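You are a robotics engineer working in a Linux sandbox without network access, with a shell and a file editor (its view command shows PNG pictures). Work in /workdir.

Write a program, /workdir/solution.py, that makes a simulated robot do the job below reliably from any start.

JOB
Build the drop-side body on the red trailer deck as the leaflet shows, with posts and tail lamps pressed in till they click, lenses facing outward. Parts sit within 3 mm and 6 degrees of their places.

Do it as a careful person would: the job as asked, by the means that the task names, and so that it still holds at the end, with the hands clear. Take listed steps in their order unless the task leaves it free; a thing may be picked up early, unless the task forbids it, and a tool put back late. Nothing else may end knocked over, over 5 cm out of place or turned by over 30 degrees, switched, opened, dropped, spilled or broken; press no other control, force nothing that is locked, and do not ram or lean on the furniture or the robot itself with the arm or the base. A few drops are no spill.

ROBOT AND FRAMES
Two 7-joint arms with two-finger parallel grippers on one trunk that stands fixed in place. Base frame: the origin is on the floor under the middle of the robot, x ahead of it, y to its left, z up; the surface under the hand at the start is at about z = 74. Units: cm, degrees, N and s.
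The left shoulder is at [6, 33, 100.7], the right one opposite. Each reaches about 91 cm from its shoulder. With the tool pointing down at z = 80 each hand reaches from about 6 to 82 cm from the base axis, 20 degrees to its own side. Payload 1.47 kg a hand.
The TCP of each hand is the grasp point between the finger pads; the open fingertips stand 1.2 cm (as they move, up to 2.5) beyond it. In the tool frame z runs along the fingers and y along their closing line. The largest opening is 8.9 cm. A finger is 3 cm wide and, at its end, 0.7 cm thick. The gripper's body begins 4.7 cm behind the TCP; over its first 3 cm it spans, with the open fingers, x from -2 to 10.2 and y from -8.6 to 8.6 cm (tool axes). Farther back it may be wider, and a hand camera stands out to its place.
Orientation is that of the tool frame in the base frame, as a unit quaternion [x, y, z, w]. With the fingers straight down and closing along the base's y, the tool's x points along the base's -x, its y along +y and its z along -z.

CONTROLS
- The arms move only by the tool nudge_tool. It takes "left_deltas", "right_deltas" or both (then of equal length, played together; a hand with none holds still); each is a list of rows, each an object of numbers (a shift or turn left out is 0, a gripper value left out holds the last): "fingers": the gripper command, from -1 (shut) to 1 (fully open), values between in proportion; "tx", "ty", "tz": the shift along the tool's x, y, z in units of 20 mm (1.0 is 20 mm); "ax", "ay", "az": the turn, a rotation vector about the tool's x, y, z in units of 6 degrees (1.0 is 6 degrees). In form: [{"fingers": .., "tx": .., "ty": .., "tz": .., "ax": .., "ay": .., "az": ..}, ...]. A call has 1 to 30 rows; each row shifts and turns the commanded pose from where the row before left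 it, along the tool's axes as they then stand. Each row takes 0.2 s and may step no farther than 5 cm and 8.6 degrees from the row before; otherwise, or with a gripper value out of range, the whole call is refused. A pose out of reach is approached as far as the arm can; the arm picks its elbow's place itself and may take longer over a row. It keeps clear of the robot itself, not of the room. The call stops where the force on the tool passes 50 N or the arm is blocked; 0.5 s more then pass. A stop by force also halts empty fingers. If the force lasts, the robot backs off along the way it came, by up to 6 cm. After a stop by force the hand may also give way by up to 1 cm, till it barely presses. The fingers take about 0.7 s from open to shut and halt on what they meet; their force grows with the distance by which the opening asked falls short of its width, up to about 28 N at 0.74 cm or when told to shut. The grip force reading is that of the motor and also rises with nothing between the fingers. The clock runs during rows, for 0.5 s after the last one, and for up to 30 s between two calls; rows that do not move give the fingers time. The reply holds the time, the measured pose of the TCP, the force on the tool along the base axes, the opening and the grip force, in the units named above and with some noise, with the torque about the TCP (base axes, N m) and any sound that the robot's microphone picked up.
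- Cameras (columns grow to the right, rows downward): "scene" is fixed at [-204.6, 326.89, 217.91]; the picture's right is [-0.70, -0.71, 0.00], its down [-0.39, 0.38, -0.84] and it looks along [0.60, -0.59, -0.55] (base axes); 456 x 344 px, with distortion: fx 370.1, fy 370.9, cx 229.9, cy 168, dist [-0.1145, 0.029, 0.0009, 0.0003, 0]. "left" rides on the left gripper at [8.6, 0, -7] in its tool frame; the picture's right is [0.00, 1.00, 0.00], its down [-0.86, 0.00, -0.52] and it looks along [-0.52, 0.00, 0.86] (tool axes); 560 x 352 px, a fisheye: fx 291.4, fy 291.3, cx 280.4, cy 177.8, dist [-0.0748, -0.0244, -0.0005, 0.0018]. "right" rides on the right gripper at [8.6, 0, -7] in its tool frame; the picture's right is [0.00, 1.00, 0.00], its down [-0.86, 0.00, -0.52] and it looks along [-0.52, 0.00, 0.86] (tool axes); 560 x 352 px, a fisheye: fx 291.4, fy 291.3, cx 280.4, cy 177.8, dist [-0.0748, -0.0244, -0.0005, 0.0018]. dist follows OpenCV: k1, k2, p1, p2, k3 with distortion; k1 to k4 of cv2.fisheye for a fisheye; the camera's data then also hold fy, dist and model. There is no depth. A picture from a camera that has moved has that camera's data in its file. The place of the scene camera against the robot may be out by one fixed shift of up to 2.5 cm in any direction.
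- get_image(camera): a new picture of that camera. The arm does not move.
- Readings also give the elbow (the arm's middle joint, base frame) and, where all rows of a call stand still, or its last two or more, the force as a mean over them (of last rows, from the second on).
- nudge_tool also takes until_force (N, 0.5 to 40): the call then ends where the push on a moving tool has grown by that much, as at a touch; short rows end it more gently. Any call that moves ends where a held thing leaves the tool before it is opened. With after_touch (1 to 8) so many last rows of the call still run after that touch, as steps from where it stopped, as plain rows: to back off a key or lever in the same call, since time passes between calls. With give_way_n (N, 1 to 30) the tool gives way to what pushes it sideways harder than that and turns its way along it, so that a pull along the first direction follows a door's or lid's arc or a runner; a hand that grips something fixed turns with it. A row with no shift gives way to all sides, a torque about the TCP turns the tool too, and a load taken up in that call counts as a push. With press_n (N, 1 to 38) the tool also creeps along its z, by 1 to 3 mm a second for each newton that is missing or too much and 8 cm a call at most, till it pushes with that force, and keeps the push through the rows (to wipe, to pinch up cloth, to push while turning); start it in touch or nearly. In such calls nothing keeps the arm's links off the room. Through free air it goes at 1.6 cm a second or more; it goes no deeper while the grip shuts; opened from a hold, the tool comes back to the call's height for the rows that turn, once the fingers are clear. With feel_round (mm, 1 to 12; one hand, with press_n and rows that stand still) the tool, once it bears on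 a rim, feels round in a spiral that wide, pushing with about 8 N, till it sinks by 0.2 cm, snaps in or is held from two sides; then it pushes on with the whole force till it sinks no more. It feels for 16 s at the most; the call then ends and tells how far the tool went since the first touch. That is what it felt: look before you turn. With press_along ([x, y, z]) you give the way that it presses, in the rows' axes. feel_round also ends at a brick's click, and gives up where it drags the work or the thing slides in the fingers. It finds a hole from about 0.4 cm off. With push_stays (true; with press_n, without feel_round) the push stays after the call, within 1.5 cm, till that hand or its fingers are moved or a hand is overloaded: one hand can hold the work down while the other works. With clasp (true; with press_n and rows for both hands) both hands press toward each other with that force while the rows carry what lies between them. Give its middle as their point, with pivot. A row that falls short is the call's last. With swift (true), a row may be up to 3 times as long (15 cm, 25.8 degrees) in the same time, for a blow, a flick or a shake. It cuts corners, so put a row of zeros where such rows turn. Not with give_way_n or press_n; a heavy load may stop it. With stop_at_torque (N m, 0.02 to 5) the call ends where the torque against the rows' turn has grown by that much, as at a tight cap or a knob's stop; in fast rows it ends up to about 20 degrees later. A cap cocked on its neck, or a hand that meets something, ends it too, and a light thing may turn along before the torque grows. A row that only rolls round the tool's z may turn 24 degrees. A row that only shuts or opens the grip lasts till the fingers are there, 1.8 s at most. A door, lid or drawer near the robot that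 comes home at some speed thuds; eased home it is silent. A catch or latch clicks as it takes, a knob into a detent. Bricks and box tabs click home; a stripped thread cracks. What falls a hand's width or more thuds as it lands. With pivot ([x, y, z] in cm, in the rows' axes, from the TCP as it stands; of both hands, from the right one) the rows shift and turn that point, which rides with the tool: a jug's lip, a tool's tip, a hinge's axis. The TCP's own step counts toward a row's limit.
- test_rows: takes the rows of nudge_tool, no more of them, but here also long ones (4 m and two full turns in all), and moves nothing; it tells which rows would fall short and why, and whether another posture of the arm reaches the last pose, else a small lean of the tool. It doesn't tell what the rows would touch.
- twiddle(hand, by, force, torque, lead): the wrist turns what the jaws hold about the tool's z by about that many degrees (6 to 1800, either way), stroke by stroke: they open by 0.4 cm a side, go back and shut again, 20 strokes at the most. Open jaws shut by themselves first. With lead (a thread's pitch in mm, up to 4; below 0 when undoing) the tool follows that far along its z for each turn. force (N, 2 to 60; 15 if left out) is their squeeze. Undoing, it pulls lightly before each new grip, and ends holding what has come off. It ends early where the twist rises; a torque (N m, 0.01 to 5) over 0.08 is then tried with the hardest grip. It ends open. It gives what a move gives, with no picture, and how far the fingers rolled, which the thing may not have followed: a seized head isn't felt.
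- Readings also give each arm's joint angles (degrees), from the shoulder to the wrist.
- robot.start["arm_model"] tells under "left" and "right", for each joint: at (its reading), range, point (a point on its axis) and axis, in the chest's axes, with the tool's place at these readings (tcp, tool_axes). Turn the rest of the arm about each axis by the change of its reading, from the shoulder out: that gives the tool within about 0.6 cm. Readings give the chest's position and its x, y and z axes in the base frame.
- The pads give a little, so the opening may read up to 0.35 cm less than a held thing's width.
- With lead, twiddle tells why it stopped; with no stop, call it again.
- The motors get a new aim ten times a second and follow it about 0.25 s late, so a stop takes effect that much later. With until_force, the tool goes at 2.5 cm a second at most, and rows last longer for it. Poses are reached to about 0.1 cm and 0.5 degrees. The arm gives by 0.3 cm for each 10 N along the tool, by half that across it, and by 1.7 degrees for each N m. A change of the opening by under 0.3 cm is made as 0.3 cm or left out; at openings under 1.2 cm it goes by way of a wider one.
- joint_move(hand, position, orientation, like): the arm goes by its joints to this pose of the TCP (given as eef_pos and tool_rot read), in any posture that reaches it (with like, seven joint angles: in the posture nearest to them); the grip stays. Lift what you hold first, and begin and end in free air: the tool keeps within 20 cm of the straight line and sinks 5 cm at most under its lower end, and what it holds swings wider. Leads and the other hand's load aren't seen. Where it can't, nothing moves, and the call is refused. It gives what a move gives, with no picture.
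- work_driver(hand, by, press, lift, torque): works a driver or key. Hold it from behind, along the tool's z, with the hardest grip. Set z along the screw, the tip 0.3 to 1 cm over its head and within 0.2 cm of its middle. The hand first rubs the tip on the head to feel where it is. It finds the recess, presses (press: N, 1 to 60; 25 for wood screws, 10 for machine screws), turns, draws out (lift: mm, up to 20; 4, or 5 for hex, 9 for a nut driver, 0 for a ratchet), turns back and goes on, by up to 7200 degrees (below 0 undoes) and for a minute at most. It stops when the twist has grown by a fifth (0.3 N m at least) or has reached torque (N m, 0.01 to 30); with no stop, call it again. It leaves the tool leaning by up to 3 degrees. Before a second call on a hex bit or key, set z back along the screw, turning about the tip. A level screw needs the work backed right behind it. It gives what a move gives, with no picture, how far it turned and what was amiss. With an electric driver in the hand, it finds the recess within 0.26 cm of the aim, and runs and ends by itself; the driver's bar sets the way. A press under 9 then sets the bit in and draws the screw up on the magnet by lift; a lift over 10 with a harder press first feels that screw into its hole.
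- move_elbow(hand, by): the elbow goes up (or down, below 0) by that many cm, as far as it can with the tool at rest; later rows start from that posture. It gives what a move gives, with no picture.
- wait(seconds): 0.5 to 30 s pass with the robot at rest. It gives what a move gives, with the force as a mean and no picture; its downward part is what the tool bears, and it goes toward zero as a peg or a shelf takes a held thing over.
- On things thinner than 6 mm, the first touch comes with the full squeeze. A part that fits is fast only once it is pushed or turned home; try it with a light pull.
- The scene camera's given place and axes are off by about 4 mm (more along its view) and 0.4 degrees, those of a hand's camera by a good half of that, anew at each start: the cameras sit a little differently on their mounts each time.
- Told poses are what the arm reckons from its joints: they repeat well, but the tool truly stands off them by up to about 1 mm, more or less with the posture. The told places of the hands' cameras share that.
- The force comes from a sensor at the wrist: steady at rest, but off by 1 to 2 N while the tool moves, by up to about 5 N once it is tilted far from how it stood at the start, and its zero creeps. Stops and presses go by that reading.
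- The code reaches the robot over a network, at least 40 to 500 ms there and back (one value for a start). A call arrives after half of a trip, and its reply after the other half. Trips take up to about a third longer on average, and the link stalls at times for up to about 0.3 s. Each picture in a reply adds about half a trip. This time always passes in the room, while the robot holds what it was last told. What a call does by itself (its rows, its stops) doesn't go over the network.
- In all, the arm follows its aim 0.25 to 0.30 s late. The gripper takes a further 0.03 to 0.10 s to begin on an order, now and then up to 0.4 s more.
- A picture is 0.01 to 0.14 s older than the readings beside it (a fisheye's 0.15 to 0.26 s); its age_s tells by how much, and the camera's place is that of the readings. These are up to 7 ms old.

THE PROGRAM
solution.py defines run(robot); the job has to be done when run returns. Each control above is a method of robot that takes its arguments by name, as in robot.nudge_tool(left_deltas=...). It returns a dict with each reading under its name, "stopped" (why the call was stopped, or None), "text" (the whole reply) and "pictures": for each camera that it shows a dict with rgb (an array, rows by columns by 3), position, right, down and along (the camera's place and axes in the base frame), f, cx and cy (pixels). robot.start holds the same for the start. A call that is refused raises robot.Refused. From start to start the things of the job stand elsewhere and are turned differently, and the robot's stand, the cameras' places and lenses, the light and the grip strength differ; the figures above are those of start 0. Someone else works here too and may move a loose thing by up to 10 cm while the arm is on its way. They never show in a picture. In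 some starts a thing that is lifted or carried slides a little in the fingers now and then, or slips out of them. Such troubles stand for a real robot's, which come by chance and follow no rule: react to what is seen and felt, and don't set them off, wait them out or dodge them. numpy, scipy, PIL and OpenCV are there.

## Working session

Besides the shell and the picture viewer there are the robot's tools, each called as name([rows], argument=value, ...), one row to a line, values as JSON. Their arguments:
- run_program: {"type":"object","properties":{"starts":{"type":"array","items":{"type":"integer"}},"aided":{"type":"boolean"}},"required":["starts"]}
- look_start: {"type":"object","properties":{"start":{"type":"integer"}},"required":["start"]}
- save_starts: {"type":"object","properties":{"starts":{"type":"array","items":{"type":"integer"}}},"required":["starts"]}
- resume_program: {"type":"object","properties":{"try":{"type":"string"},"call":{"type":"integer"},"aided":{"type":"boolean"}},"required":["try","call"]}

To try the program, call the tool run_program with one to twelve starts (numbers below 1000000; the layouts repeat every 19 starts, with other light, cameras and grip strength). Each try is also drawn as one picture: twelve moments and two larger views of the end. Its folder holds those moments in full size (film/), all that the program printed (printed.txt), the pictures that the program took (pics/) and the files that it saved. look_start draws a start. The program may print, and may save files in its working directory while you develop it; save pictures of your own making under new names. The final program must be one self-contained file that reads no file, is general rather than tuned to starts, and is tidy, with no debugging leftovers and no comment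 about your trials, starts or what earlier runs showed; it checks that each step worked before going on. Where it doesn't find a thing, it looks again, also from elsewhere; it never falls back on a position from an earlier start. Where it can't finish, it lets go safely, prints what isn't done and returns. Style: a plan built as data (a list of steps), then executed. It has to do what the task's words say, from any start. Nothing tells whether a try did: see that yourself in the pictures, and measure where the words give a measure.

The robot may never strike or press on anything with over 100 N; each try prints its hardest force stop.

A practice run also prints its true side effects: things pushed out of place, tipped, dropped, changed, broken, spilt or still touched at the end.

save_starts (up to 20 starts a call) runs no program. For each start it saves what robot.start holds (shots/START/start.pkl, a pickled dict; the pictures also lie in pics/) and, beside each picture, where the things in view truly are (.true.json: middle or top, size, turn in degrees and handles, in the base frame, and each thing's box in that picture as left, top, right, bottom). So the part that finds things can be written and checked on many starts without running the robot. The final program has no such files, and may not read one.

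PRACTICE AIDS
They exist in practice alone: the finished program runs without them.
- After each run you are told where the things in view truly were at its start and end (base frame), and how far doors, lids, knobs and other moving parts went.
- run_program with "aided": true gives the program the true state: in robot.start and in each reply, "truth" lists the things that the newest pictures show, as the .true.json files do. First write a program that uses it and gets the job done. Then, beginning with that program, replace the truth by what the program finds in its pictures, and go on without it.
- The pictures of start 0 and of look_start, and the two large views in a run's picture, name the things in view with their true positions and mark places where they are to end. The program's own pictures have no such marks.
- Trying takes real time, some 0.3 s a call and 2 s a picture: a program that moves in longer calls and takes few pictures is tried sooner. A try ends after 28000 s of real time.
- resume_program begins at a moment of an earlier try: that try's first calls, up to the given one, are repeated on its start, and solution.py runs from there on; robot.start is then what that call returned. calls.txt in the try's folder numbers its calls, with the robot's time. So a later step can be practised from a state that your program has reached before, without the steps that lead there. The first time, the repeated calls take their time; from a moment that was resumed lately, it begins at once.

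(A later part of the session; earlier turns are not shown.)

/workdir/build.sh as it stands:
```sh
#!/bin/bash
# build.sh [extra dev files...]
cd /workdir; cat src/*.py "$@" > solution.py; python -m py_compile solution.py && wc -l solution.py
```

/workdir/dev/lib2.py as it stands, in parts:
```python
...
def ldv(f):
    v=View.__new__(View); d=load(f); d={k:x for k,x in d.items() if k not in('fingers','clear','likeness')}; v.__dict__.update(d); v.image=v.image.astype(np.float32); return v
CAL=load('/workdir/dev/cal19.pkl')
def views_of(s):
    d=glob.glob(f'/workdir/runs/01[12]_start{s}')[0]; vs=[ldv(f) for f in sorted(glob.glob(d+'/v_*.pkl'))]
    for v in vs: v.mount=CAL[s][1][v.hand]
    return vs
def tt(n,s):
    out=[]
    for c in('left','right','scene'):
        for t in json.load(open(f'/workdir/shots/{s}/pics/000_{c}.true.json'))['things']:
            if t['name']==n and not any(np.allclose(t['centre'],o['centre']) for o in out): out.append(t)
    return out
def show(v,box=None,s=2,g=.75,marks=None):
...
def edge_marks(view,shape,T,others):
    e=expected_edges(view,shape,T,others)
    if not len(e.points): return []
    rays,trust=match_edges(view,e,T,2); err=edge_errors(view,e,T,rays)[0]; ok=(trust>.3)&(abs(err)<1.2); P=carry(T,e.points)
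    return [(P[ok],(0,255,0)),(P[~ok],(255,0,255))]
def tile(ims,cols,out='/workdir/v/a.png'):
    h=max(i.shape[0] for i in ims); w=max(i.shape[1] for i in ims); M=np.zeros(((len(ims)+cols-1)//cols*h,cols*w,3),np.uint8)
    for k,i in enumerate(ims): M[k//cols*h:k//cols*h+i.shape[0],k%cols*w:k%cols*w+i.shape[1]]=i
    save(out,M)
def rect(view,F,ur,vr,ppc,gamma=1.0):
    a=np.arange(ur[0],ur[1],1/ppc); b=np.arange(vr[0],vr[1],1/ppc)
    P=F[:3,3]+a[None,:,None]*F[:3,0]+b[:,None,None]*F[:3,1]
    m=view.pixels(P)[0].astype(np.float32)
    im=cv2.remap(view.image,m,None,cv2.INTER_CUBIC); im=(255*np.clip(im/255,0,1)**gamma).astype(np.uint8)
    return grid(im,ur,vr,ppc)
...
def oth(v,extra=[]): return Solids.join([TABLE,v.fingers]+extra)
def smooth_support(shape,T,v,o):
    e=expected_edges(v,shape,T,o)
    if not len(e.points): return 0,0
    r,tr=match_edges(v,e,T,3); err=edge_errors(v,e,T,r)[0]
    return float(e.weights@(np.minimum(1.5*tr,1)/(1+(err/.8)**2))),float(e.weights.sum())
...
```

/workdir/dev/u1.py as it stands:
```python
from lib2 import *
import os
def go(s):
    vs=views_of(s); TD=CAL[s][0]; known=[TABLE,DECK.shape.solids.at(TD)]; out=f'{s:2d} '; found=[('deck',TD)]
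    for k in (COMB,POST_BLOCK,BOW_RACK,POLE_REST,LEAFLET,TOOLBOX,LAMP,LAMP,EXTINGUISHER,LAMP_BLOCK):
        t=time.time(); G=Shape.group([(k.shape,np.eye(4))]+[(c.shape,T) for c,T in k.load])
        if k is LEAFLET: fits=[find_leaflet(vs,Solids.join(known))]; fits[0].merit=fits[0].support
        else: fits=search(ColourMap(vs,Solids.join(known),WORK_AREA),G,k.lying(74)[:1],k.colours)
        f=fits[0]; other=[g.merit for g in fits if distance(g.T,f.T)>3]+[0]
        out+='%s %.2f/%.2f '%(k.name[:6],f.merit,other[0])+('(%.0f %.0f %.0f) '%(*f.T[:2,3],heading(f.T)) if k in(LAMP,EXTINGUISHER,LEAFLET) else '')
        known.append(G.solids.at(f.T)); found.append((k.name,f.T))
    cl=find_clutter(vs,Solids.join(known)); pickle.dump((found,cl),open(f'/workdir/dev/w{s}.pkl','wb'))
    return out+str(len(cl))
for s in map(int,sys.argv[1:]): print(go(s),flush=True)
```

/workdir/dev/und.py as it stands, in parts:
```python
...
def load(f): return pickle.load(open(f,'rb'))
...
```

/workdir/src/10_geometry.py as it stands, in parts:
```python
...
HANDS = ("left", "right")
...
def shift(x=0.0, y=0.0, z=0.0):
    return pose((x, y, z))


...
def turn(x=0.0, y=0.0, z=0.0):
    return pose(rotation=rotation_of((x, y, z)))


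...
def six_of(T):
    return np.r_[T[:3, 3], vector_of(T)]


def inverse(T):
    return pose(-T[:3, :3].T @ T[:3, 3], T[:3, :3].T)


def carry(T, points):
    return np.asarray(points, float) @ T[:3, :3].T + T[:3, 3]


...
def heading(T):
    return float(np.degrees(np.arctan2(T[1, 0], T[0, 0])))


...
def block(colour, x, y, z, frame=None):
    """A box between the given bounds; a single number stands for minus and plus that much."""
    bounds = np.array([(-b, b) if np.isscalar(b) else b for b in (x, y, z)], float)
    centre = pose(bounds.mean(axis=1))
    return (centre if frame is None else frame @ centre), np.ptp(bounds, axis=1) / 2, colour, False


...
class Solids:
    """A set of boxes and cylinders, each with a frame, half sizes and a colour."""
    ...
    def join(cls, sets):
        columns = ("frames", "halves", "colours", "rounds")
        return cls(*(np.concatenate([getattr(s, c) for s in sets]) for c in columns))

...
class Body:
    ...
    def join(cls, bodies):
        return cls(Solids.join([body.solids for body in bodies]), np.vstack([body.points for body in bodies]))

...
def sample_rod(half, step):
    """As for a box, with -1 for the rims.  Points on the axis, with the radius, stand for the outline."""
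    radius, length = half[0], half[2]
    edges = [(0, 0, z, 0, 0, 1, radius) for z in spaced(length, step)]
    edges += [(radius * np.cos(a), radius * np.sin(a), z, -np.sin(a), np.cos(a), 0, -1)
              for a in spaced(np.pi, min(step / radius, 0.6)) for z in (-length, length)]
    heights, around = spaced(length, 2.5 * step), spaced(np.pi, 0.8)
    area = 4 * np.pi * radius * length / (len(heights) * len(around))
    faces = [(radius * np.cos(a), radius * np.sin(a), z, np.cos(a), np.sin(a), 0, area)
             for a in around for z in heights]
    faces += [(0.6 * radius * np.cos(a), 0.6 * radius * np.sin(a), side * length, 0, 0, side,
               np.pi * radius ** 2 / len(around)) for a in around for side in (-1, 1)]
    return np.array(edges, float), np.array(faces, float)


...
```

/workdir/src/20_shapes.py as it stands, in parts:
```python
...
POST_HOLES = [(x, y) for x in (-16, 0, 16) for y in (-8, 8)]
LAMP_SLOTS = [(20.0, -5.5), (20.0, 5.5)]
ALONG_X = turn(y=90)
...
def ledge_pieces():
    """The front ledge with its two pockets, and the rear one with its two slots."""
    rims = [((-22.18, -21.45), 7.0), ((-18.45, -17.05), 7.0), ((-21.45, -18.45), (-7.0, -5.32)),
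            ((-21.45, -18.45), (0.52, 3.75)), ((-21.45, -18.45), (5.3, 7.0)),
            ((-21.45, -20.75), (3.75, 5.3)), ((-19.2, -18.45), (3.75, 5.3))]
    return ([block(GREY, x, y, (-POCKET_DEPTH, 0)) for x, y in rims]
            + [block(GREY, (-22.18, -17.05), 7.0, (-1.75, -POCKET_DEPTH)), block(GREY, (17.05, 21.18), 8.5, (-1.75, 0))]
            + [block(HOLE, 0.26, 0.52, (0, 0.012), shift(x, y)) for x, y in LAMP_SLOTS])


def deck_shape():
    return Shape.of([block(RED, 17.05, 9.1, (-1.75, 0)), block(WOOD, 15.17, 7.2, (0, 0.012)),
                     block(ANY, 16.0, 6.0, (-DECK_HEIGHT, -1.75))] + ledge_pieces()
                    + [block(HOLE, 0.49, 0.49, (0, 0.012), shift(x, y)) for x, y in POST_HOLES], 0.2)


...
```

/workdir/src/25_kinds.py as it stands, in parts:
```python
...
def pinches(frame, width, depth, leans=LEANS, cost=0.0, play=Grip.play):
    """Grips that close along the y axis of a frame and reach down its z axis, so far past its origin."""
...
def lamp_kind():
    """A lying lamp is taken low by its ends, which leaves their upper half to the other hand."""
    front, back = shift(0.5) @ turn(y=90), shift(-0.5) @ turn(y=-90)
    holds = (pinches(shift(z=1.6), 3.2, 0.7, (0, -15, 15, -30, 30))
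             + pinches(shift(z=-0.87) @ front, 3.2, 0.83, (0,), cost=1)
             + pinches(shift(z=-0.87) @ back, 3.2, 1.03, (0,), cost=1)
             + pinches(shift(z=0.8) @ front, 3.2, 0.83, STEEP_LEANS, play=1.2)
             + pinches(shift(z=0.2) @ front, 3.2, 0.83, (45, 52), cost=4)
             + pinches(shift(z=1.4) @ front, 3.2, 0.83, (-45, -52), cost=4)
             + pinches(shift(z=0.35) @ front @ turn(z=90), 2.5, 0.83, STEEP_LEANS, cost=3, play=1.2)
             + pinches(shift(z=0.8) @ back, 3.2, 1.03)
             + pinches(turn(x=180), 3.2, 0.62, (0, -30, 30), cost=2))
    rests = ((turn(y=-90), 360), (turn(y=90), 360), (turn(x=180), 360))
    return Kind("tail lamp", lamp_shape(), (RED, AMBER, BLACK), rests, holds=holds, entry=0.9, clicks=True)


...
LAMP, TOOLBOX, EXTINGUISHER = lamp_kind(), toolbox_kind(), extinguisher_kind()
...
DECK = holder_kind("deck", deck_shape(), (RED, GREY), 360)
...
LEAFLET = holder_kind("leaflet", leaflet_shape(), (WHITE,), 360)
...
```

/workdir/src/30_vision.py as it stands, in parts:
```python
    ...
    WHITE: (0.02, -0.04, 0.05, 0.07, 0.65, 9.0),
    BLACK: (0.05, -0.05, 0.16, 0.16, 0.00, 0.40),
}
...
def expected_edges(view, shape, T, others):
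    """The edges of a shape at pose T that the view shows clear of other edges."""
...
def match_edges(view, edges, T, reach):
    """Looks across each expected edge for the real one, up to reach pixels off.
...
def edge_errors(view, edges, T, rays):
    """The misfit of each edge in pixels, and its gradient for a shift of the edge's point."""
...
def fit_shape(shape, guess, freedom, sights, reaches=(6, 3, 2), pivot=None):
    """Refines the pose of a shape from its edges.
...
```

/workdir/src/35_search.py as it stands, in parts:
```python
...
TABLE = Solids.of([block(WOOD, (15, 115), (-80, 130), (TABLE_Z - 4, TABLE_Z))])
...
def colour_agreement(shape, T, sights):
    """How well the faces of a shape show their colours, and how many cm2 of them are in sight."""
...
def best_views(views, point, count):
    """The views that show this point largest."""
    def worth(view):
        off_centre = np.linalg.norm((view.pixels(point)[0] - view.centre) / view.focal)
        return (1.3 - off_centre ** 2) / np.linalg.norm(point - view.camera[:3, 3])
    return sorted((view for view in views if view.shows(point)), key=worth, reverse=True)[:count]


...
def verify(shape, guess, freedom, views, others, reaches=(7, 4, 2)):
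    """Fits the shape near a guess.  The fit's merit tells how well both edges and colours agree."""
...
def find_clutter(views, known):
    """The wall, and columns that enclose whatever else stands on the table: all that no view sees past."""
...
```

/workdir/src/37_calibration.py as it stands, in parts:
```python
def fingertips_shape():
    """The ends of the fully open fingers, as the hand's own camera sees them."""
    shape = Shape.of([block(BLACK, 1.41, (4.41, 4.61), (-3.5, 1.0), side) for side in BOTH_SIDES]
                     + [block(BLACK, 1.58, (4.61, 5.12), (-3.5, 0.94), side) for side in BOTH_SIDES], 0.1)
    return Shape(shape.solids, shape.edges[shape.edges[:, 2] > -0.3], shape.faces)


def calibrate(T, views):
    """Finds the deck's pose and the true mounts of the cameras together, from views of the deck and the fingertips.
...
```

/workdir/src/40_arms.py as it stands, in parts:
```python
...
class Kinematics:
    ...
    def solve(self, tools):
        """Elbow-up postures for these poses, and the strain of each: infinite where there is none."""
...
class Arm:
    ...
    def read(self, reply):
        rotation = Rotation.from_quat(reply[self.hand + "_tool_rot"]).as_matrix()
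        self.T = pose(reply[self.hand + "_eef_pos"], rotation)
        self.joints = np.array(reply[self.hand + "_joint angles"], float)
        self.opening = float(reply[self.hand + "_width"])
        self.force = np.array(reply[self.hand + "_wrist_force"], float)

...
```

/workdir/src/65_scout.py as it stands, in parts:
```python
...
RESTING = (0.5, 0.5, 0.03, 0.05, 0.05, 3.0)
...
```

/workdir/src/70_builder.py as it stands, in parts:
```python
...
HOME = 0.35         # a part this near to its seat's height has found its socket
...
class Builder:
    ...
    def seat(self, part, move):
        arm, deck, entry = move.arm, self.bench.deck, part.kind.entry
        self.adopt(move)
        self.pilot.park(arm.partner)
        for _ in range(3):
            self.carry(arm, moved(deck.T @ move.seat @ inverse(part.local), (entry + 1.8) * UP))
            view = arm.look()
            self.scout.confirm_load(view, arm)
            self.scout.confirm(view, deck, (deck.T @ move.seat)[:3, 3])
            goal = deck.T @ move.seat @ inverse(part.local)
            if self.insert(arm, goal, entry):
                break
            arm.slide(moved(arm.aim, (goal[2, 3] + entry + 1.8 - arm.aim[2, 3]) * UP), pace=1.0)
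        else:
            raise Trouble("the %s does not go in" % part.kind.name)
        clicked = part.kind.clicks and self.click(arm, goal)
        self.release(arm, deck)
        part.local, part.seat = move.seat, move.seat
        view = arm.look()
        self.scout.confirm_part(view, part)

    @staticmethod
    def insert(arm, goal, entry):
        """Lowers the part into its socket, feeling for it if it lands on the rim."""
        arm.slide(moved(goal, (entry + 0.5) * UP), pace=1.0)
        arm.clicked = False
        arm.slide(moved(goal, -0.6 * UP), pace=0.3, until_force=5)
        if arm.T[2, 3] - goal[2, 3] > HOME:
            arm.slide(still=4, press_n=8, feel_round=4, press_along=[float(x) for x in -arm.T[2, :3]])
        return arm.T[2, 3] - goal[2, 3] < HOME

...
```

```bash
cd /workdir/dev && cat > y7.py <<'EOF'
from lib2 import *
def go(s):
    d=glob.glob(f'/workdir/runs/01[12]_start{s}')[0]; vs=[ldv(f) for f in sorted(glob.glob(d+'/v_cal*.pkl'))]
    told={v.hand:v.mount for v in vs}; tools=[v.tool for v in vs]
    T,M=calibrate(CAL[s][0]@shift(.3,-.2),vs); tips=fingertips_shape()
    sup=[smooth_support(DECK.shape,T,v,oth(v)) for v in vs]; sup=np.sum(sup,0); st=np.sum([smooth_support(tips,v.tool,v,TABLE) for v in vs],0)
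    res=np.array([six_of(inverse(t)@v.tool) for t,v in zip(tools,vs)])
    m=np.r_[six_of(inverse(told['left'])@M['left']),six_of(inverse(told['right'])@M['right'])]
    tr=tt('trailer deck',s)[0]['centre']
    print(s,m,'%.2f %.2f'%(sup[0]/sup[1],st[0]/st[1]),res.std(0),carry(T,(-.5,0,0))[:2]-tr[:2],flush=True)
    return T,M,m
if __name__=='__main__':
    R={s:go(s) for s in range(19)}; m=np.array([r[2] for r in R.values()]); print(m.mean(0),m.std(0))
    pickle.dump({s:r[:2] for s,r in R.items()},open('cal19b.pkl','wb'))
EOF
OMP_NUM_THREADS=1 python y7.py
```

```text
0 [-0.37  0.08  0.29 -0.02  0.21  0.01  0.03  0.21  0.47  0.04 -0.16 -0.  ] 0.86 0.73 [0.06 0.08 0.05 0.03 0.02 0.04] [0.08 0.07]
1 [ 0.26 -0.06  0.37 -0.04 -0.04  0.11 -0.02 -0.07  0.12  0.22 -0.16 -0.06] 0.84 0.74 [0.02 0.02 0.02 0.01 0.01 0.04] [ 0.01 -0.07]
2 [ 0.1   0.03 -0.27  0.11 -0.17 -0.01 -0.27  0.14 -0.3   0.02  0.07  0.1 ] 0.86 0.78 [0.04 0.05 0.05 0.03 0.02 0.03] [-0.09  0.12]
3 [-0.05  0.11  0.07 -0.02  0.46 -0.06  0.13  0.13  0.52 -0.17  0.02 -0.2 ] 0.87 0.77 [0.08 0.08 0.04 0.03 0.03 0.03] [0.06 0.01]
4 [ 0.06  0.36 -0.32  0.02 -0.01  0.1  -0.26  0.13  0.32 -0.    0.06  0.  ] 0.87 0.75 [0.06 0.08 0.03 0.03 0.03 0.03] [ 0.01 -0.01]
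5 [-0.09  0.1   0.16 -0.06 -0.19  0.05 -0.24 -0.02 -0.78 -0.13  0.1  -0.04] 0.83 0.75 [0.05 0.06 0.04 0.02 0.02 0.02] [-0.05  0.1 ]
6 [-0.06  0.19 -0.11 -0.08 -0.08  0.16 -0.13  0.14 -0.02  0.06  0.1   0.16] 0.85 0.76 [0.06 0.05 0.05 0.02 0.03 0.04] [-0.02 -0.01]
7 [ 0.08 -0.24 -0.38 -0.09  0.13  0.29  0.12  0.23 -0.55  0.05  0.08  0.01] 0.83 0.77 [0.04 0.06 0.03 0.03 0.02 0.04] [-0.02 -0.05]
8 [-0.14 -0.05 -0.06 -0.09  0.16 -0.1  -0.13  0.17  0.16 -0.   -0.11  0.23] 0.82 0.74 [0.04 0.08 0.05 0.03 0.02 0.03] [-0.14  0.04]
9 [ 0.14 -0.03 -0.13 -0.25 -0.12 -0.16 -0.03 -0.1  -0.28 -0.03  0.24 -0.12] 0.85 0.78 [0.05 0.05 0.02 0.01 0.03 0.03] [-0.01  0.05]
10 [ 0.23 -0.07 -0.21  0.07 -0.19 -0.05 -0.18  0.33  0.19 -0.04  0.28  0.01] 0.85 0.76 [0.05 0.04 0.03 0.02 0.02 0.02] [-0.05  0.09]
11 [ 0.    0.15 -0.11 -0.18  0.45  0.02  0.14  0.23 -0.55  0.04  0.13 -0.19] 0.87 0.77 [0.03 0.05 0.04 0.01 0.02 0.02] [0.02 0.01]
12 [ 0.25 -0.05 -0.25 -0.2   0.05 -0.09  0.02  0.24 -0.21  0.05 -0.24 -0.03] 0.81 0.75 [0.08 0.08 0.03 0.03 0.03 0.05] [-0.09 -0.07]
13 [-0.25  0.29 -0.33 -0.14  0.16  0.04  0.05 -0.01 -0.13  0.18 -0.02 -0.11] 0.84 0.74 [0.07 0.07 0.04 0.02 0.03 0.04] [0.01 0.07]
14 [ 0.03  0.03 -0.23  0.1  -0.22  0.33  0.19  0.1   0.13 -0.2  -0.17  0.12] 0.87 0.78 [0.04 0.05 0.05 0.02 0.02 0.03] [-0.08 -0.01]
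15 [ 0.05  0.04 -0.15  0.01  0.27  0.01  0.17  0.07 -0.45 -0.11  0.14 -0.14] 0.88 0.76 [0.02 0.04 0.05 0.02 0.01 0.01] [0.07 0.06]
16 [ 0.04  0.13 -0.29  0.11  0.25  0.06  0.15 -0.04 -0.46 -0.04 -0.06  0.05] 0.83 0.76 [0.05 0.05 0.03 0.02 0.02 0.02] [ 0.02 -0.05]
17 [-0.01  0.09  0.05  0.11  0.11 -0.35  0.11 -0.07 -0.28 -0.21  0.23 -0.05] 0.87 0.78 [0.06 0.06 0.05 0.02 0.03 0.03] [-0.07 -0.03]
18 [ 0.08 -0.05  0.12 -0.01  0.41 -0.28  0.15  0.   -0.13  0.05 -0.03  0.12] 0.87 0.79 [0.05 0.03 0.03 0.04 0.03 0.05] [-0.06 -0.03]
[ 0.02  0.06 -0.09 -0.03  0.09  0.   -0.    0.1  -0.12 -0.01  0.03 -0.01] [0.16 0.14 0.21 0.11 0.22 0.16 0.15 0.12 0.35 0.11 0.15 0.11]
```

```bash
cd /workdir && sed -i 's/block(BLACK, 1.41, (4.41, 4.61), (-3.5, 1.0), side)/block(BLACK, 1.42, (4.44, 4.64), (-3.5, 1.1), side)/; s/block(BLACK, 1.58, (4.61, 5.12), (-3.5, 0.94), side)/block(BLACK, 1.52, (4.64, 5.15), (-3.5, 1.12), side)/' src/37_calibration.py && cd dev && cat > y8.py <<'EOF'
from lib2 import *
sights=[];tipsights=[];ms=[]; tips=fingertips_shape()
for s in range(19):
    d=glob.glob(f'/workdir/runs/01[12]_start{s}')[0]; vs=[ldv(f) for f in sorted(glob.glob(d+'/v_cal*.pkl'))]
    told={v.hand:v.mount for v in vs}
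    T,M=calibrate(CAL[s][0],vs); ms+=[six_of(inverse(told[h])@M[h]) for h in HANDS]
    for v in vs:
        for S,P,o,out in((DECK.shape,T,oth(v),sights),(tips,v.tool,TABLE,tipsights)):
            e=expected_edges(v,S,P,o); r,tr=match_edges(v,e,P,3); err,sl,_=edge_errors(v,e,P,r); out.append((e.points,e.ways,err,sl@P[:3,:3],tr))
print(np.mean(ms,0),np.std(ms,0))
for X,minn in((sights,500),(tipsights,100)):
    rows={}
    for q in X:
        for p,w,r,s,t in zip(*q):
            if t<.3 or abs(r)>2: continue
            a=int(np.argmax(abs(w))); k=(a,)+tuple(np.round(np.delete(p,a),2)); rows.setdefault(k,[]).append(np.r_[np.delete(s,a),r])
    for k in sorted(rows):
        A=np.array(rows[k])
        if len(A)<minn: continue
        d=-np.linalg.solve(A[:,:2].T@A[:,:2]+np.eye(2)*len(A)*5,A[:,:2].T@A[:,2]); print('xyz'[k[0]],np.array(k[1:]),len(A),'->',d,'px %.2f'%(A[:,2]*np.sign(A[:,0])).mean())
EOF
OMP_NUM_THREADS=1 python y8.py
```

```text
[ 0.01  0.04 -0.07 -0.06  0.05  0.  ] [0.16 0.13 0.29 0.11 0.18 0.13]
x [-9.1  -1.75] 1616 -> [0.04 0.03] px -0.43
x [-9.1  0. ] 21904 -> [ 0.01 -0.02] px -0.17
x [-8.5  0. ] 949 -> [0. 0.] px -0.02
x [-8.49  0.  ] 1792 -> [-0.   -0.04] px -0.09
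x [-8.49  0.01] 1794 -> [ 0.   -0.04] px -0.12
x [-7.51  0.  ] 1781 -> [ 0.01 -0.02] px -0.11
x [-7.51  0.01] 1779 -> [ 0.01 -0.03] px -0.13
x [-7.2  0. ] 21752 -> [0.01 0.  ] px -0.10
x [-7.2   0.01] 21753 -> [ 0.01 -0.  ] px -0.12
x [-7.  0.] 1414 -> [ 0.   -0.02] px -0.06
x [7. 0.] 1534 -> [-0. -0.] px 0.03
x [7.2 0. ] 21445 -> [-0.01 -0.  ] px 0.09
x [7.2  0.01] 21438 -> [-0.01 -0.  ] px 0.11
x [7.51 0.  ] 1598 -> [-0.01 -0.02] px 0.14
x [7.51 0.01] 1618 -> [-0.01 -0.02] px 0.17
x [8.49 0.  ] 1710 -> [-0.01 -0.03] px 0.17
x [8.49 0.01] 1711 -> [-0.01 -0.04] px 0.21
x [8.5 0. ] 1126 -> [-0.01 -0.  ] px 0.10
x [ 9.1 -0. ] 22671 -> [-0.02 -0.02] px 0.21
y [-22.18   0.  ] 6351 -> [-0.01  0.01] px 0.11
y [-21.45  -1.  ] 2951 -> [0.02 0.03] px 0.02
y [-21.45   0.  ] 2896 -> [-0.01 -0.  ] px 0.07
y [-20.75  -1.  ] 678 -> [0.04 0.  ] px -0.27
y [-20.75   0.  ] 781 -> [ 0.01 -0.01] px -0.13
y [-17.05   0.  ] 20115 -> [-0.    0.01] px 0.08
y [-16.49   0.  ] 1208 -> [ 0.03 -0.02] px -0.36
y [-16.49   0.01] 1210 -> [ 0.04 -0.02] px -0.41
y [-15.51   0.  ] 1226 -> [0.02 0.02] px -0.06
y [-15.51   0.01] 1225 -> [0.02 0.01] px -0.12
y [-15.17   0.  ] 9318 -> [-0.03  0.04] px 0.43
y [-15.17   0.01] 9320 -> [-0.03  0.04] px 0.39
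y [-0.49 -0.  ] 1499 -> [-0.01  0.01] px 0.05
y [-0.49  0.01] 1498 -> [-0.01  0.01] px 0.05
y [0.49 0.  ] 1498 -> [0.   0.01] px -0.04
y [0.49 0.01] 1498 -> [0. 0.] px -0.04
y [15.17  0.  ] 9189 -> [0.04 0.05] px -0.54
y [15.17  0.01] 9191 -> [0.04 0.04] px -0.49
y [15.51 -0.  ] 1226 -> [-0.02  0.02] px 0.05
y [15.51  0.01] 1225 -> [-0.02  0.01] px 0.10
y [16.49  0.  ] 1200 -> [-0.04 -0.02] px 0.44
y [16.49  0.01] 1196 -> [-0.05 -0.03] px 0.49
y [17.05  0.  ] 21641 -> [0.01 0.01] px -0.08
y [20.26  0.  ] 944 -> [-0.11 -0.05] px 1.05
y [20.26  0.01] 949 -> [-0.12 -0.05] px 1.09
y [21.18  0.  ] 8219 -> [0.   0.01] px -0.10
x [-4.64  1.12] 119 -> [0.02 0.  ] px -0.51
x [-4.44  1.1 ] 3752 -> [ 0. -0.] px 0.00
x [4.44 1.1 ] 3717 -> [ 0. -0.] px -0.06
x [4.64 1.12] 115 -> [-0.02 -0.  ] px 0.37
y [1.42 1.1 ] 379 -> [-0.01 -0.02] px 0.50
y [1.52 1.12] 1451 -> [-0.03 -0.03] px 1.05
z [-1.42 -4.44] 1927 -> [-0.    0.01] px 0.19
z [-1.42  4.44] 1998 -> [-0.01 -0.01] px 0.17
z [ 1.52 -5.15] 2062 -> [ 0.01 -0.01] px -0.25
z [1.52 5.15] 2061 -> [0.01 0.01] px -0.39
```

```bash
cd /workdir && sed -i 's/block(BLACK, 1.52, (4.64, 5.15), (-3.5, 1.12), side)/block(BLACK, 1.49, (4.64, 5.16), (-3.5, 1.11), side)/' src/37_calibration.py && sed -i 's/block(RED, 17.05, 9.1, (-1.75, 0)), block(WOOD, 15.17, 7.2/block(RED, 17.05, 9.08, (-1.75, 0)), block(WOOD, 15.2, 7.19/' src/20_shapes.py && cd dev && cat > y9.py <<'EOF'
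from lib2 import *
ims=[]
run='/workdir/runs/014_start3'
for i in (20,21):
    v=ldv(f'{run}/v_{i:03d}.pkl'); T=v.things[0][1]
    T=fit_shape(DECK.shape,T,RESTING,[(v,oth(v))],(4,2),shift(20,-5.5)).T
    ims.append(rect(v,T,(18,22),(-8,-3),110,.7))
for s in (3,7):
    vs=[v for v in views_of(s)]; T=CAL[s][0]
    v=best_views(vs,carry(T,(20,5.5,0)),1)[0]; T=fit_shape(DECK.shape,T,RESTING,[(v,oth(v))],(4,2),shift(20,5.5)).T
    ims.append(rect(v,T,(18,22),(3,8),110,.7))
tile(ims,4)
EOF
OMP_NUM_THREADS=1 python y9.py
```

```text
(no output)
```

View /workdir/v/a.png

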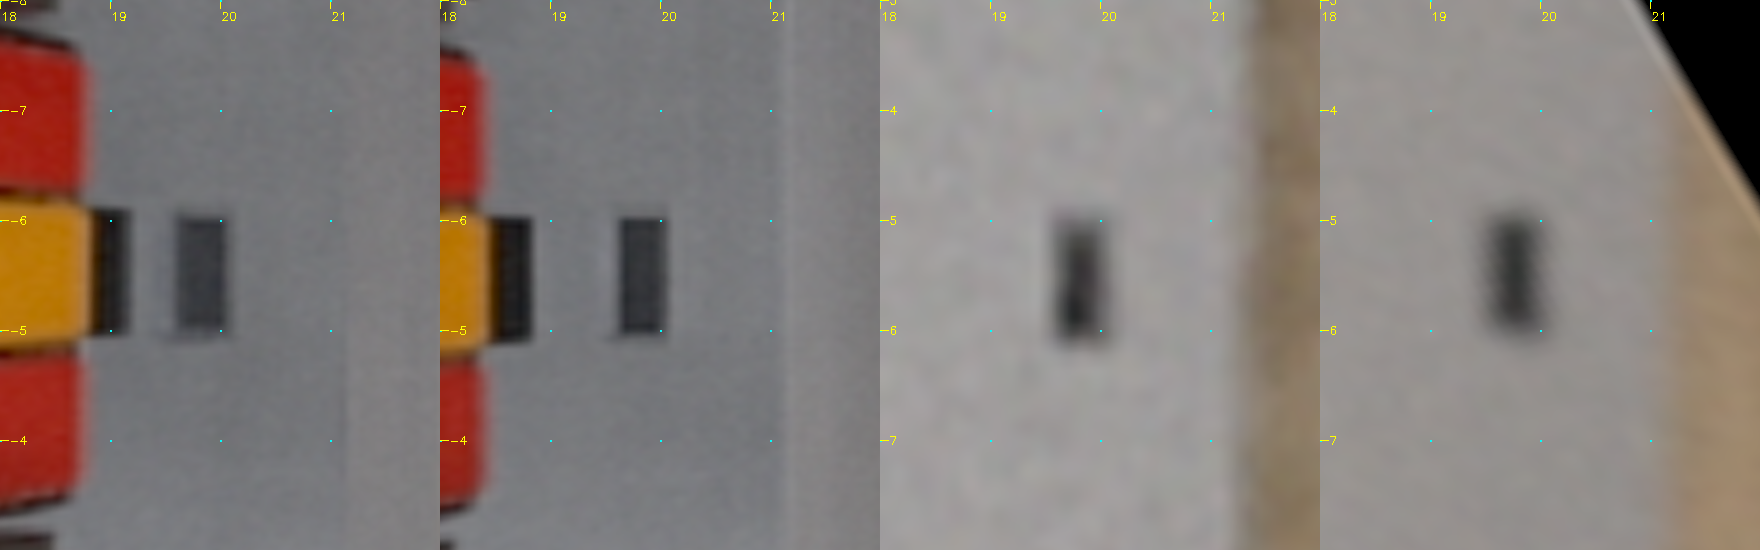

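```bash
cd /workdir && python - <<'EOF'
def sub(p,*pairs):
    s=open(p).read()
    for a,b in pairs:
        assert a in s,a
        s=s.replace(a,b)
    open(p,'w').write(s)
sub('src/20_shapes.py',("[(20.0, -5.5), (20.0, 5.5)]","[(19.8, -5.5), (19.8, 5.5)]"),("block(HOLE, 0.26, 0.52,","block(HOLE, 0.24, 0.55,"))
s=open('src/25_kinds.py').read()
a=s.index('    holds = (pinches(shift(z=1.6), 3.2'); b=s.index('    rests = ((turn(y=-90), 360), (turn(y=90)')
s=s[:a]+s[a:b].replace('3.2,','3.4,').replace('shift(z=0.35) @ front @ turn(z=90), 2.5','shift(z=0.3) @ front @ turn(z=90), 2.64')+s[b:]
s=s.replace("holds=holds, entry=0.9, clicks=True","holds=holds, entry=1.02, clicks=True")
open('src/25_kinds.py','w').write(s)
sub('src/70_builder.py',("if self.insert(arm, goal, entry):","if self.insert(arm, goal, entry, entry - HOME if part.kind.clicks else HOME):"),
("def insert(arm, goal, entry):","def insert(arm, goal, entry, enough):"),("> HOME:","> enough:"),("< HOME\n","< enough\n"))
open('dev/ed.py','w').write('''def sub(p,*pairs):
    p='/workdir/'+p; s=open(p).read()
    for a,b in pairs:
        assert a in s,a
        s=s.replace(a,b)
    open(p,'w').write(s)
def between_marks(p,a,b,new):
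    p='/workdir/'+p; s=open(p).read(); i=s.index(a); j=s.index(b,i) if b else len(s)
    open(p,'w').write(s[:i]+new+s[j:])
''')
EOF
./build.sh dev/trace.py
```

```text
1986 solution.py
```

run_program(starts=[3])

```text
start 3: the program ran to its end; ended at 114 s after 55 calls; force stops 0; side effects: none; picture: runs/015_start3/film.png
truly, at the start (base frame, cm): trailer deck middle [44.8, -4.8, 76.3], turned 88.0 degrees; side panel middle [59.8, 20.6, 77.1], turned -91.0 degrees; side panel middle [63.1, 20.5, 77.1], turned -91.0 degrees; side panel middle [66.4, 20.4, 77.1], turned -91.0 degrees; side panel middle [69.7, 20.4, 77.1], turned -91.0 degrees; striped tailgate middle [73.0, 20.3, 77.1], turned -91.0 degrees; headboard middle [76.3, 20.2, 78.2], turned -91.0 degrees; roof bow middle [48.6, -45.3, 79.0], turned -69.0 degrees; roof bow middle [52.3, -43.8, 79.0], turned -69.0 degrees; roof bow middle [56.0, -42.3, 79.0], turned -69.0 degrees; ridge pole middle [74.5, -10.6, 77.4], turned -94.0 degrees; model toolbox middle [53.8, 32.2, 75.5], turned -103.0 degrees; model fire extinguisher middle [67.1, 37.3, 76.1], turned -157.0 degrees; body post middle [74.6, -34.6, 78.5], turned -119.0 degrees; body post middle [78.8, -37.0, 78.5], turned -119.0 degrees; body post middle [72.2, -38.9, 78.5], turned -119.0 degrees
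truly, at the end (base frame, cm): trailer deck middle [44.8, -4.8, 76.3], turned 88.0 degrees; side panel middle [59.8, 20.6, 77.1], turned -91.0 degrees; side panel middle [63.1, 20.5, 77.1], turned -91.0 degrees; side panel middle [66.4, 20.4, 77.1], turned -91.0 degrees; side panel middle [69.7, 20.4, 77.1], turned -91.0 degrees; striped tailgate middle [73.0, 20.3, 77.1], turned -91.0 degrees; headboard middle [76.3, 20.2, 78.2], turned -91.0 degrees; roof bow middle [48.6, -45.3, 79.0], turned -69.0 degrees; roof bow middle [52.3, -43.8, 79.0], turned -69.0 degrees; roof bow middle [56.0, -42.3, 79.0], turned -69.0 degrees; ridge pole middle [74.5, -10.6, 77.4], turned -94.0 degrees; model toolbox middle [53.8, 32.2, 75.5], turned -103.0 degrees; model fire extinguisher middle [67.1, 37.3, 76.1], turned -157.0 degrees; body post middle [74.6, -34.6, 78.5], turned -119.0 degrees; body post middle [78.8, -37.0, 78.5], turned -119.0 degrees; body post middle [72.2, -38.9, 78.5], turned -119.0 degrees
Stopped: the fire extinguisher is nowhere to be seen
```

```bash
cd /workdir/dev && grep search ../runs/015_start3/log.txt; cat > y10.py <<'EOF'
from lib2 import *
ims=[]; run='/workdir/runs/015_start3'
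vs=[ldv(f) for f in sorted(glob.glob(run+'/v_*.pkl'))]
T=shift(67.15,37.33,74); S=EXTINGUISHER.shape
for v in best_views(vs[12:],T[:3,3],4):
    f=fit_shape(S,T,(.3,.3,.01,.01,.01,.01),[(v,oth(v))]); print(v.name,f.T[:3,3],f.support,f.amount,colour_agreement(S,f.T,[(v,oth(v))]))
    ims.append(show(v,(carry(T,S.centre),56,56),7)); ims.append(show(v,(carry(T,S.centre),56,56),7,marks=edge_marks(v,S,f.T,oth(v))))
tile(ims,4)
EOF
OMP_NUM_THREADS=1 python y10.py
```

```text
  search deck 0.39 [44.86 -4.48 78.50 1.62 -0.51 87.25]
  search panel comb 0.54 [68.20 20.37 74.09 0.33 -0.36 -91.32]
  search post block 0.62 [74.36 -39.93 73.99 0.01 -0.06 60.80]
  search bow rack 0.73 [52.27 -43.73 73.93 -0.17 -0.19 111.56]
  search pole rest 0.60 [74.51 -10.58 73.96 0.03 -0.01 85.97]
  search toolbox 0.64 [53.93 32.45 73.98 0.00 -0.00 75.90]
  search tail lamp 0.38 [67.06 3.34 74.51 32.00 -85.80 32.00]
  search tail lamp 0.27 [60.17 42.83 74.50 -14.52 -89.15 -14.52]
  search fire extinguisher 0.13 [67.42 37.43 74.00 0.00 0.01 -0.00]
  search fire extinguisher 0.12 [67.15 37.49 74.00 0.01 0.00 -0.00]
  search fire extinguisher 0.11 [67.11 37.52 74.00 0.00 0.00 -0.00]
  search fire extinguisher 0.07 [67.15 37.51 74.00 0.01 -0.00 0.00]
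014 [67.05 37.48 74.  ] 0.8801886849024868 16.32551136901401 (0.08316511299393291, 0.27940626484064446)
019 [67.18 37.54 74.  ] 0.9175340303435667 15.542212018953473 (0.012078535509223958, 0.2462694450185401)
020 [67.09 37.38 74.  ] 0.9351284590369883 15.32451122782439 (0.15447950122997564, 0.31573357169610816)
013 [67.18 37.48 74.  ] 0.9887532265621266 17.346352875950856 (0.02128342668424828, 0.24622055877068755)
```

View /workdir/v/a.png

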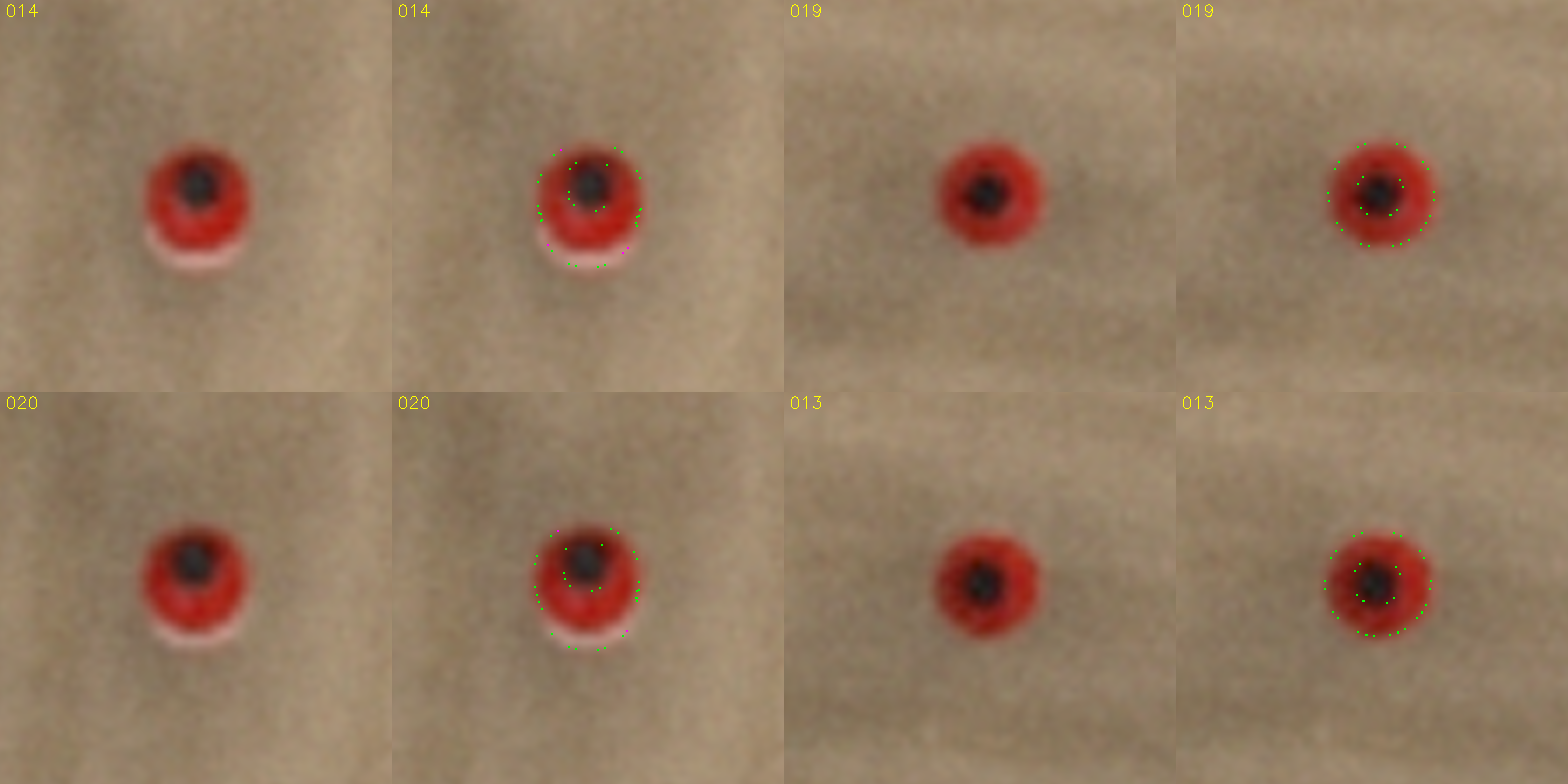

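```bash
cd /workdir/dev && python - <<'EOF'
from ed import *
sub('src/10_geometry.py',('''    faces += [(0.6 * radius * np.cos(a), 0.6 * radius * np.sin(a), side * length, 0, 0, side,
               np.pi * radius ** 2 / len(around)) for a in around for side in (-1, 1)]''','''    faces += [(ring * np.cos(a), ring * np.sin(a), z, 0, 0, np.sign(z), np.pi * radius ** 2 / len(around) / 2)
              for ring in (0.45 * radius, 0.87 * radius) for a in around for z in (-length, length)]'''))
sub('src/30_vision.py',("BLACK: (0.05, -0.05, 0.16, 0.16, 0.00, 0.40)","BLACK: (0.10, -0.05, 0.25, 0.18, 0.00, 0.40)"))
sub('dev/lib2.py',("cal19.pkl","cal19b.pkl"))
sub('dev/u1.py',("    cl=find_clutter(vs,Solids.join(known)); pickle.dump((found,cl),open(f'/workdir/dev/w{s}.pkl','wb'))\n    return out+str(len(cl))","    return out"),("+('(%.0f %.0f %.0f) '%(*f.T[:2,3],heading(f.T)) if k in(LAMP,EXTINGUISHER,LEAFLET) else '')",""),("k.name[:6]","k.name[:4]"))
EOF
export OMP_NUM_THREADS=1; python y7.py | tail -1; (python u1.py 0 1 2 3 4 5 6 7 8 9 > /tmp/a &  python u1.py 10 11 12 13 14 15 16 17 18 > /tmp/b; wait); cat /tmp/a /tmp/b
```

```text
[ 0.02  0.03 -0.05 -0.06  0.08 -0.01  0.    0.06 -0.08 -0.05  0.02 -0.01] [0.16 0.14 0.21 0.1  0.21 0.16 0.15 0.12 0.36 0.11 0.15 0.1 ]
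 0 pane 0.49/0.11 post 0.60/0.29 bow  0.61/0.31 pole 0.40/0.24 leaf 0.99/0.00 tool 0.76/0.00 tail 0.64/0.47 tail 0.47/0.07 fire 0.22/0.08 lamp 0.81/0.21 
 1 pane 0.52/0.28 post 0.55/0.28 bow  0.55/0.29 pole 0.43/0.36 leaf 1.00/0.00 tool 0.79/0.00 tail 0.53/0.40 tail 0.40/0.07 fire 0.25/0.00 lamp 0.70/0.24 
 2 pane 0.54/0.18 post 0.54/0.29 bow  0.68/0.34 pole 0.59/0.43 leaf 0.92/0.00 tool 0.78/0.00 tail 0.36/0.32 tail 0.32/0.09 fire 0.19/0.00 lamp 0.72/0.00 
 3 pane 0.51/0.00 post 0.62/0.31 bow  0.69/0.35 pole 0.56/0.37 leaf 0.97/0.00 tool 0.64/0.00 tail 0.35/0.35 tail 0.35/0.09 fire 0.18/0.03 lamp 0.72/0.21 
 4 pane 0.46/0.09 post 0.58/0.27 bow  0.58/0.27 pole 0.38/0.29 leaf 1.00/0.00 tool 0.76/0.00 tail 0.47/0.46 tail 0.46/0.09 fire 0.21/0.03 lamp 0.69/0.23 
 5 pane 0.48/0.06 post 0.45/0.25 bow  0.54/0.28 pole 0.55/0.37 leaf 1.00/0.00 tool 0.77/0.00 tail 0.47/0.00 tail 0.08/0.04 fire 0.15/0.03 lamp 0.79/0.00 
 6 pane 0.51/0.15 post 0.53/0.28 bow  0.60/0.30 pole 0.34/0.24 leaf 0.99/0.00 tool 0.72/0.00 tail 0.49/0.39 tail 0.39/0.12 fire 0.16/0.03 lamp 0.73/0.16 
 7 pane 0.51/0.31 post 0.54/0.26 bow  0.61/0.31 pole 0.56/0.36 leaf 1.00/0.00 tool 0.75/0.00 tail 0.49/0.27 tail 0.27/0.10 fire 0.15/0.00 lamp 0.65/0.24 
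 8 pane 0.46/0.22 post 0.49/0.22 bow  0.59/0.30 pole 0.54/0.39 leaf 0.84/0.00 tool 0.64/0.00 tail 0.22/0.21 tail 0.21/0.08 fire 0.15/0.00 lamp 0.67/0.22 
 9 pane 0.51/0.00 post 0.55/0.33 bow  0.65/0.29 pole 0.62/0.45 leaf 1.00/0.00 tool 0.85/0.00 tail 0.46/0.40 tail 0.40/0.08 fire 0.20/0.00 lamp 0.83/0.24 
10 pane 0.48/0.00 post 0.56/0.30 bow  0.55/0.28 pole 0.36/0.26 leaf 0.99/0.00 tool 0.73/0.00 tail 0.54/0.33 tail 0.33/0.07 fire 0.25/0.09 lamp 0.88/0.27 
11 pane 0.51/0.12 post 0.59/0.29 bow  0.65/0.35 pole 0.41/0.25 leaf 1.00/0.00 tool 0.74/0.00 tail 0.46/0.41 tail 0.41/0.10 fire 0.20/0.01 lamp 0.74/0.11 
12 pane 0.45/0.05 post 0.50/0.24 bow  0.62/0.31 pole 0.57/0.35 leaf 1.00/0.00 tool 0.77/0.00 tail 0.34/0.33 tail 0.33/0.09 fire 0.16/0.00 lamp 0.64/0.24 
13 pane 0.53/0.19 post 0.48/0.26 bow  0.55/0.31 pole 0.46/0.36 leaf 0.99/0.00 tool 0.76/0.00 tail 0.38/0.29 tail 0.29/0.11 fire 0.22/0.00 lamp 0.73/0.16 
14 pane 0.57/0.11 post 0.55/0.32 bow  0.60/0.30 pole 0.42/0.26 leaf 1.00/0.00 tool 0.73/0.00 tail 0.48/0.33 tail 0.33/0.09 fire 0.21/0.03 lamp 0.74/0.00 
15 pane 0.51/0.00 post 0.59/0.28 bow  0.68/0.36 pole 0.55/0.34 leaf 0.92/0.00 tool 0.73/0.00 tail 0.47/0.37 tail 0.37/0.00 fire 0.19/0.00 lamp 0.77/0.27 
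16 pane 0.49/0.28 post 0.53/0.24 bow  0.60/0.31 pole 0.48/0.35 leaf 0.93/0.00 tool 0.75/0.00 tail 0.29/0.24 tail 0.24/0.10 fire 0.18/0.00 lamp 0.71/0.28 
17 pane 0.49/0.00 post 0.55/0.26 bow  0.51/0.34 pole 0.55/0.34 leaf 1.00/0.00 tool 0.70/0.00 tail 0.34/0.27 tail 0.27/0.08 fire 0.21/0.00 lamp 0.68/0.23 
18 pane 0.61/0.25 post 0.64/0.31 bow  0.65/0.36 pole 0.51/0.41 leaf 0.93/0.00 tool 0.77/0.00 tail 0.38/0.36 tail 0.36/0.07 fire 0.24/0.00 lamp 0.80/0.16 
```

```bash
cd /workdir/dev && cat > y11.py <<'EOF'
from lib2 import *
ims=[]
for s,name,k in((5,'tail lamp',1),(8,'tail lamp',1),(7,'fire extinguisher',0),(12,'fire extinguisher',0)):
    found,_=load(f'w{s}.pkl'); T=[T for n,T in found if n==name][k]; vs=views_of(s); S=(LAMP if name[0]=='t' else EXTINGUISHER).shape
    f=verify(S,T,(0.6, 0.6, 0.06, 0.3, 0.3, 8),vs,TABLE); print(s,f.T[:3,3],f.merit,f.support,f.amount)
    for v in (best_views(vs,T[:3,3],4)*4)[:4]:
        print('  ',v.name,np.round(colour_agreement(S,f.T,[(v,oth(v))]),2))
        ims.append(show(v,(carry(T,S.centre),50,40),7,marks=edge_marks(v,S,f.T,oth(v))))
tile(ims,4)
EOF
OMP_NUM_THREADS=1 python y11.py
```

```text
5 [71.73  5.25 74.51] 0.2550822323695088 0.680111265259382 83.61342707384136
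   startleft [0.35 6.91]
   svleft0 [0.42 7.15]
   svright0 [0.4  6.89]
   svleft1 [0.33 6.99]
8 [91.97 34.3  74.5 ] 0.21217937704630258 0.6138854489148922 62.179292887041804
   svleft1 [0.49 7.3 ]
   svleft0 [0.26 3.61]
   svright0 [0.29 6.68]
   startright [0.28 5.82]
7 [78.78 15.29 74.  ] 0.1558634742766986 0.49966260859075073 42.13375890436817
   svleft0 [0.36 3.06]
   svleft1 [0.37 3.23]
   svright0 [0.34 3.72]
   calright3 [0.21 4.32]
12 [88.33 27.42 74.  ] 0.16733216550106872 0.5655472274729546 39.75671148668756
   svleft1 [0.36 2.97]
   svleft0 [0.27 3.92]
   svright0 [0.33 4.3 ]
   startright [0.25 4.8 ]
```

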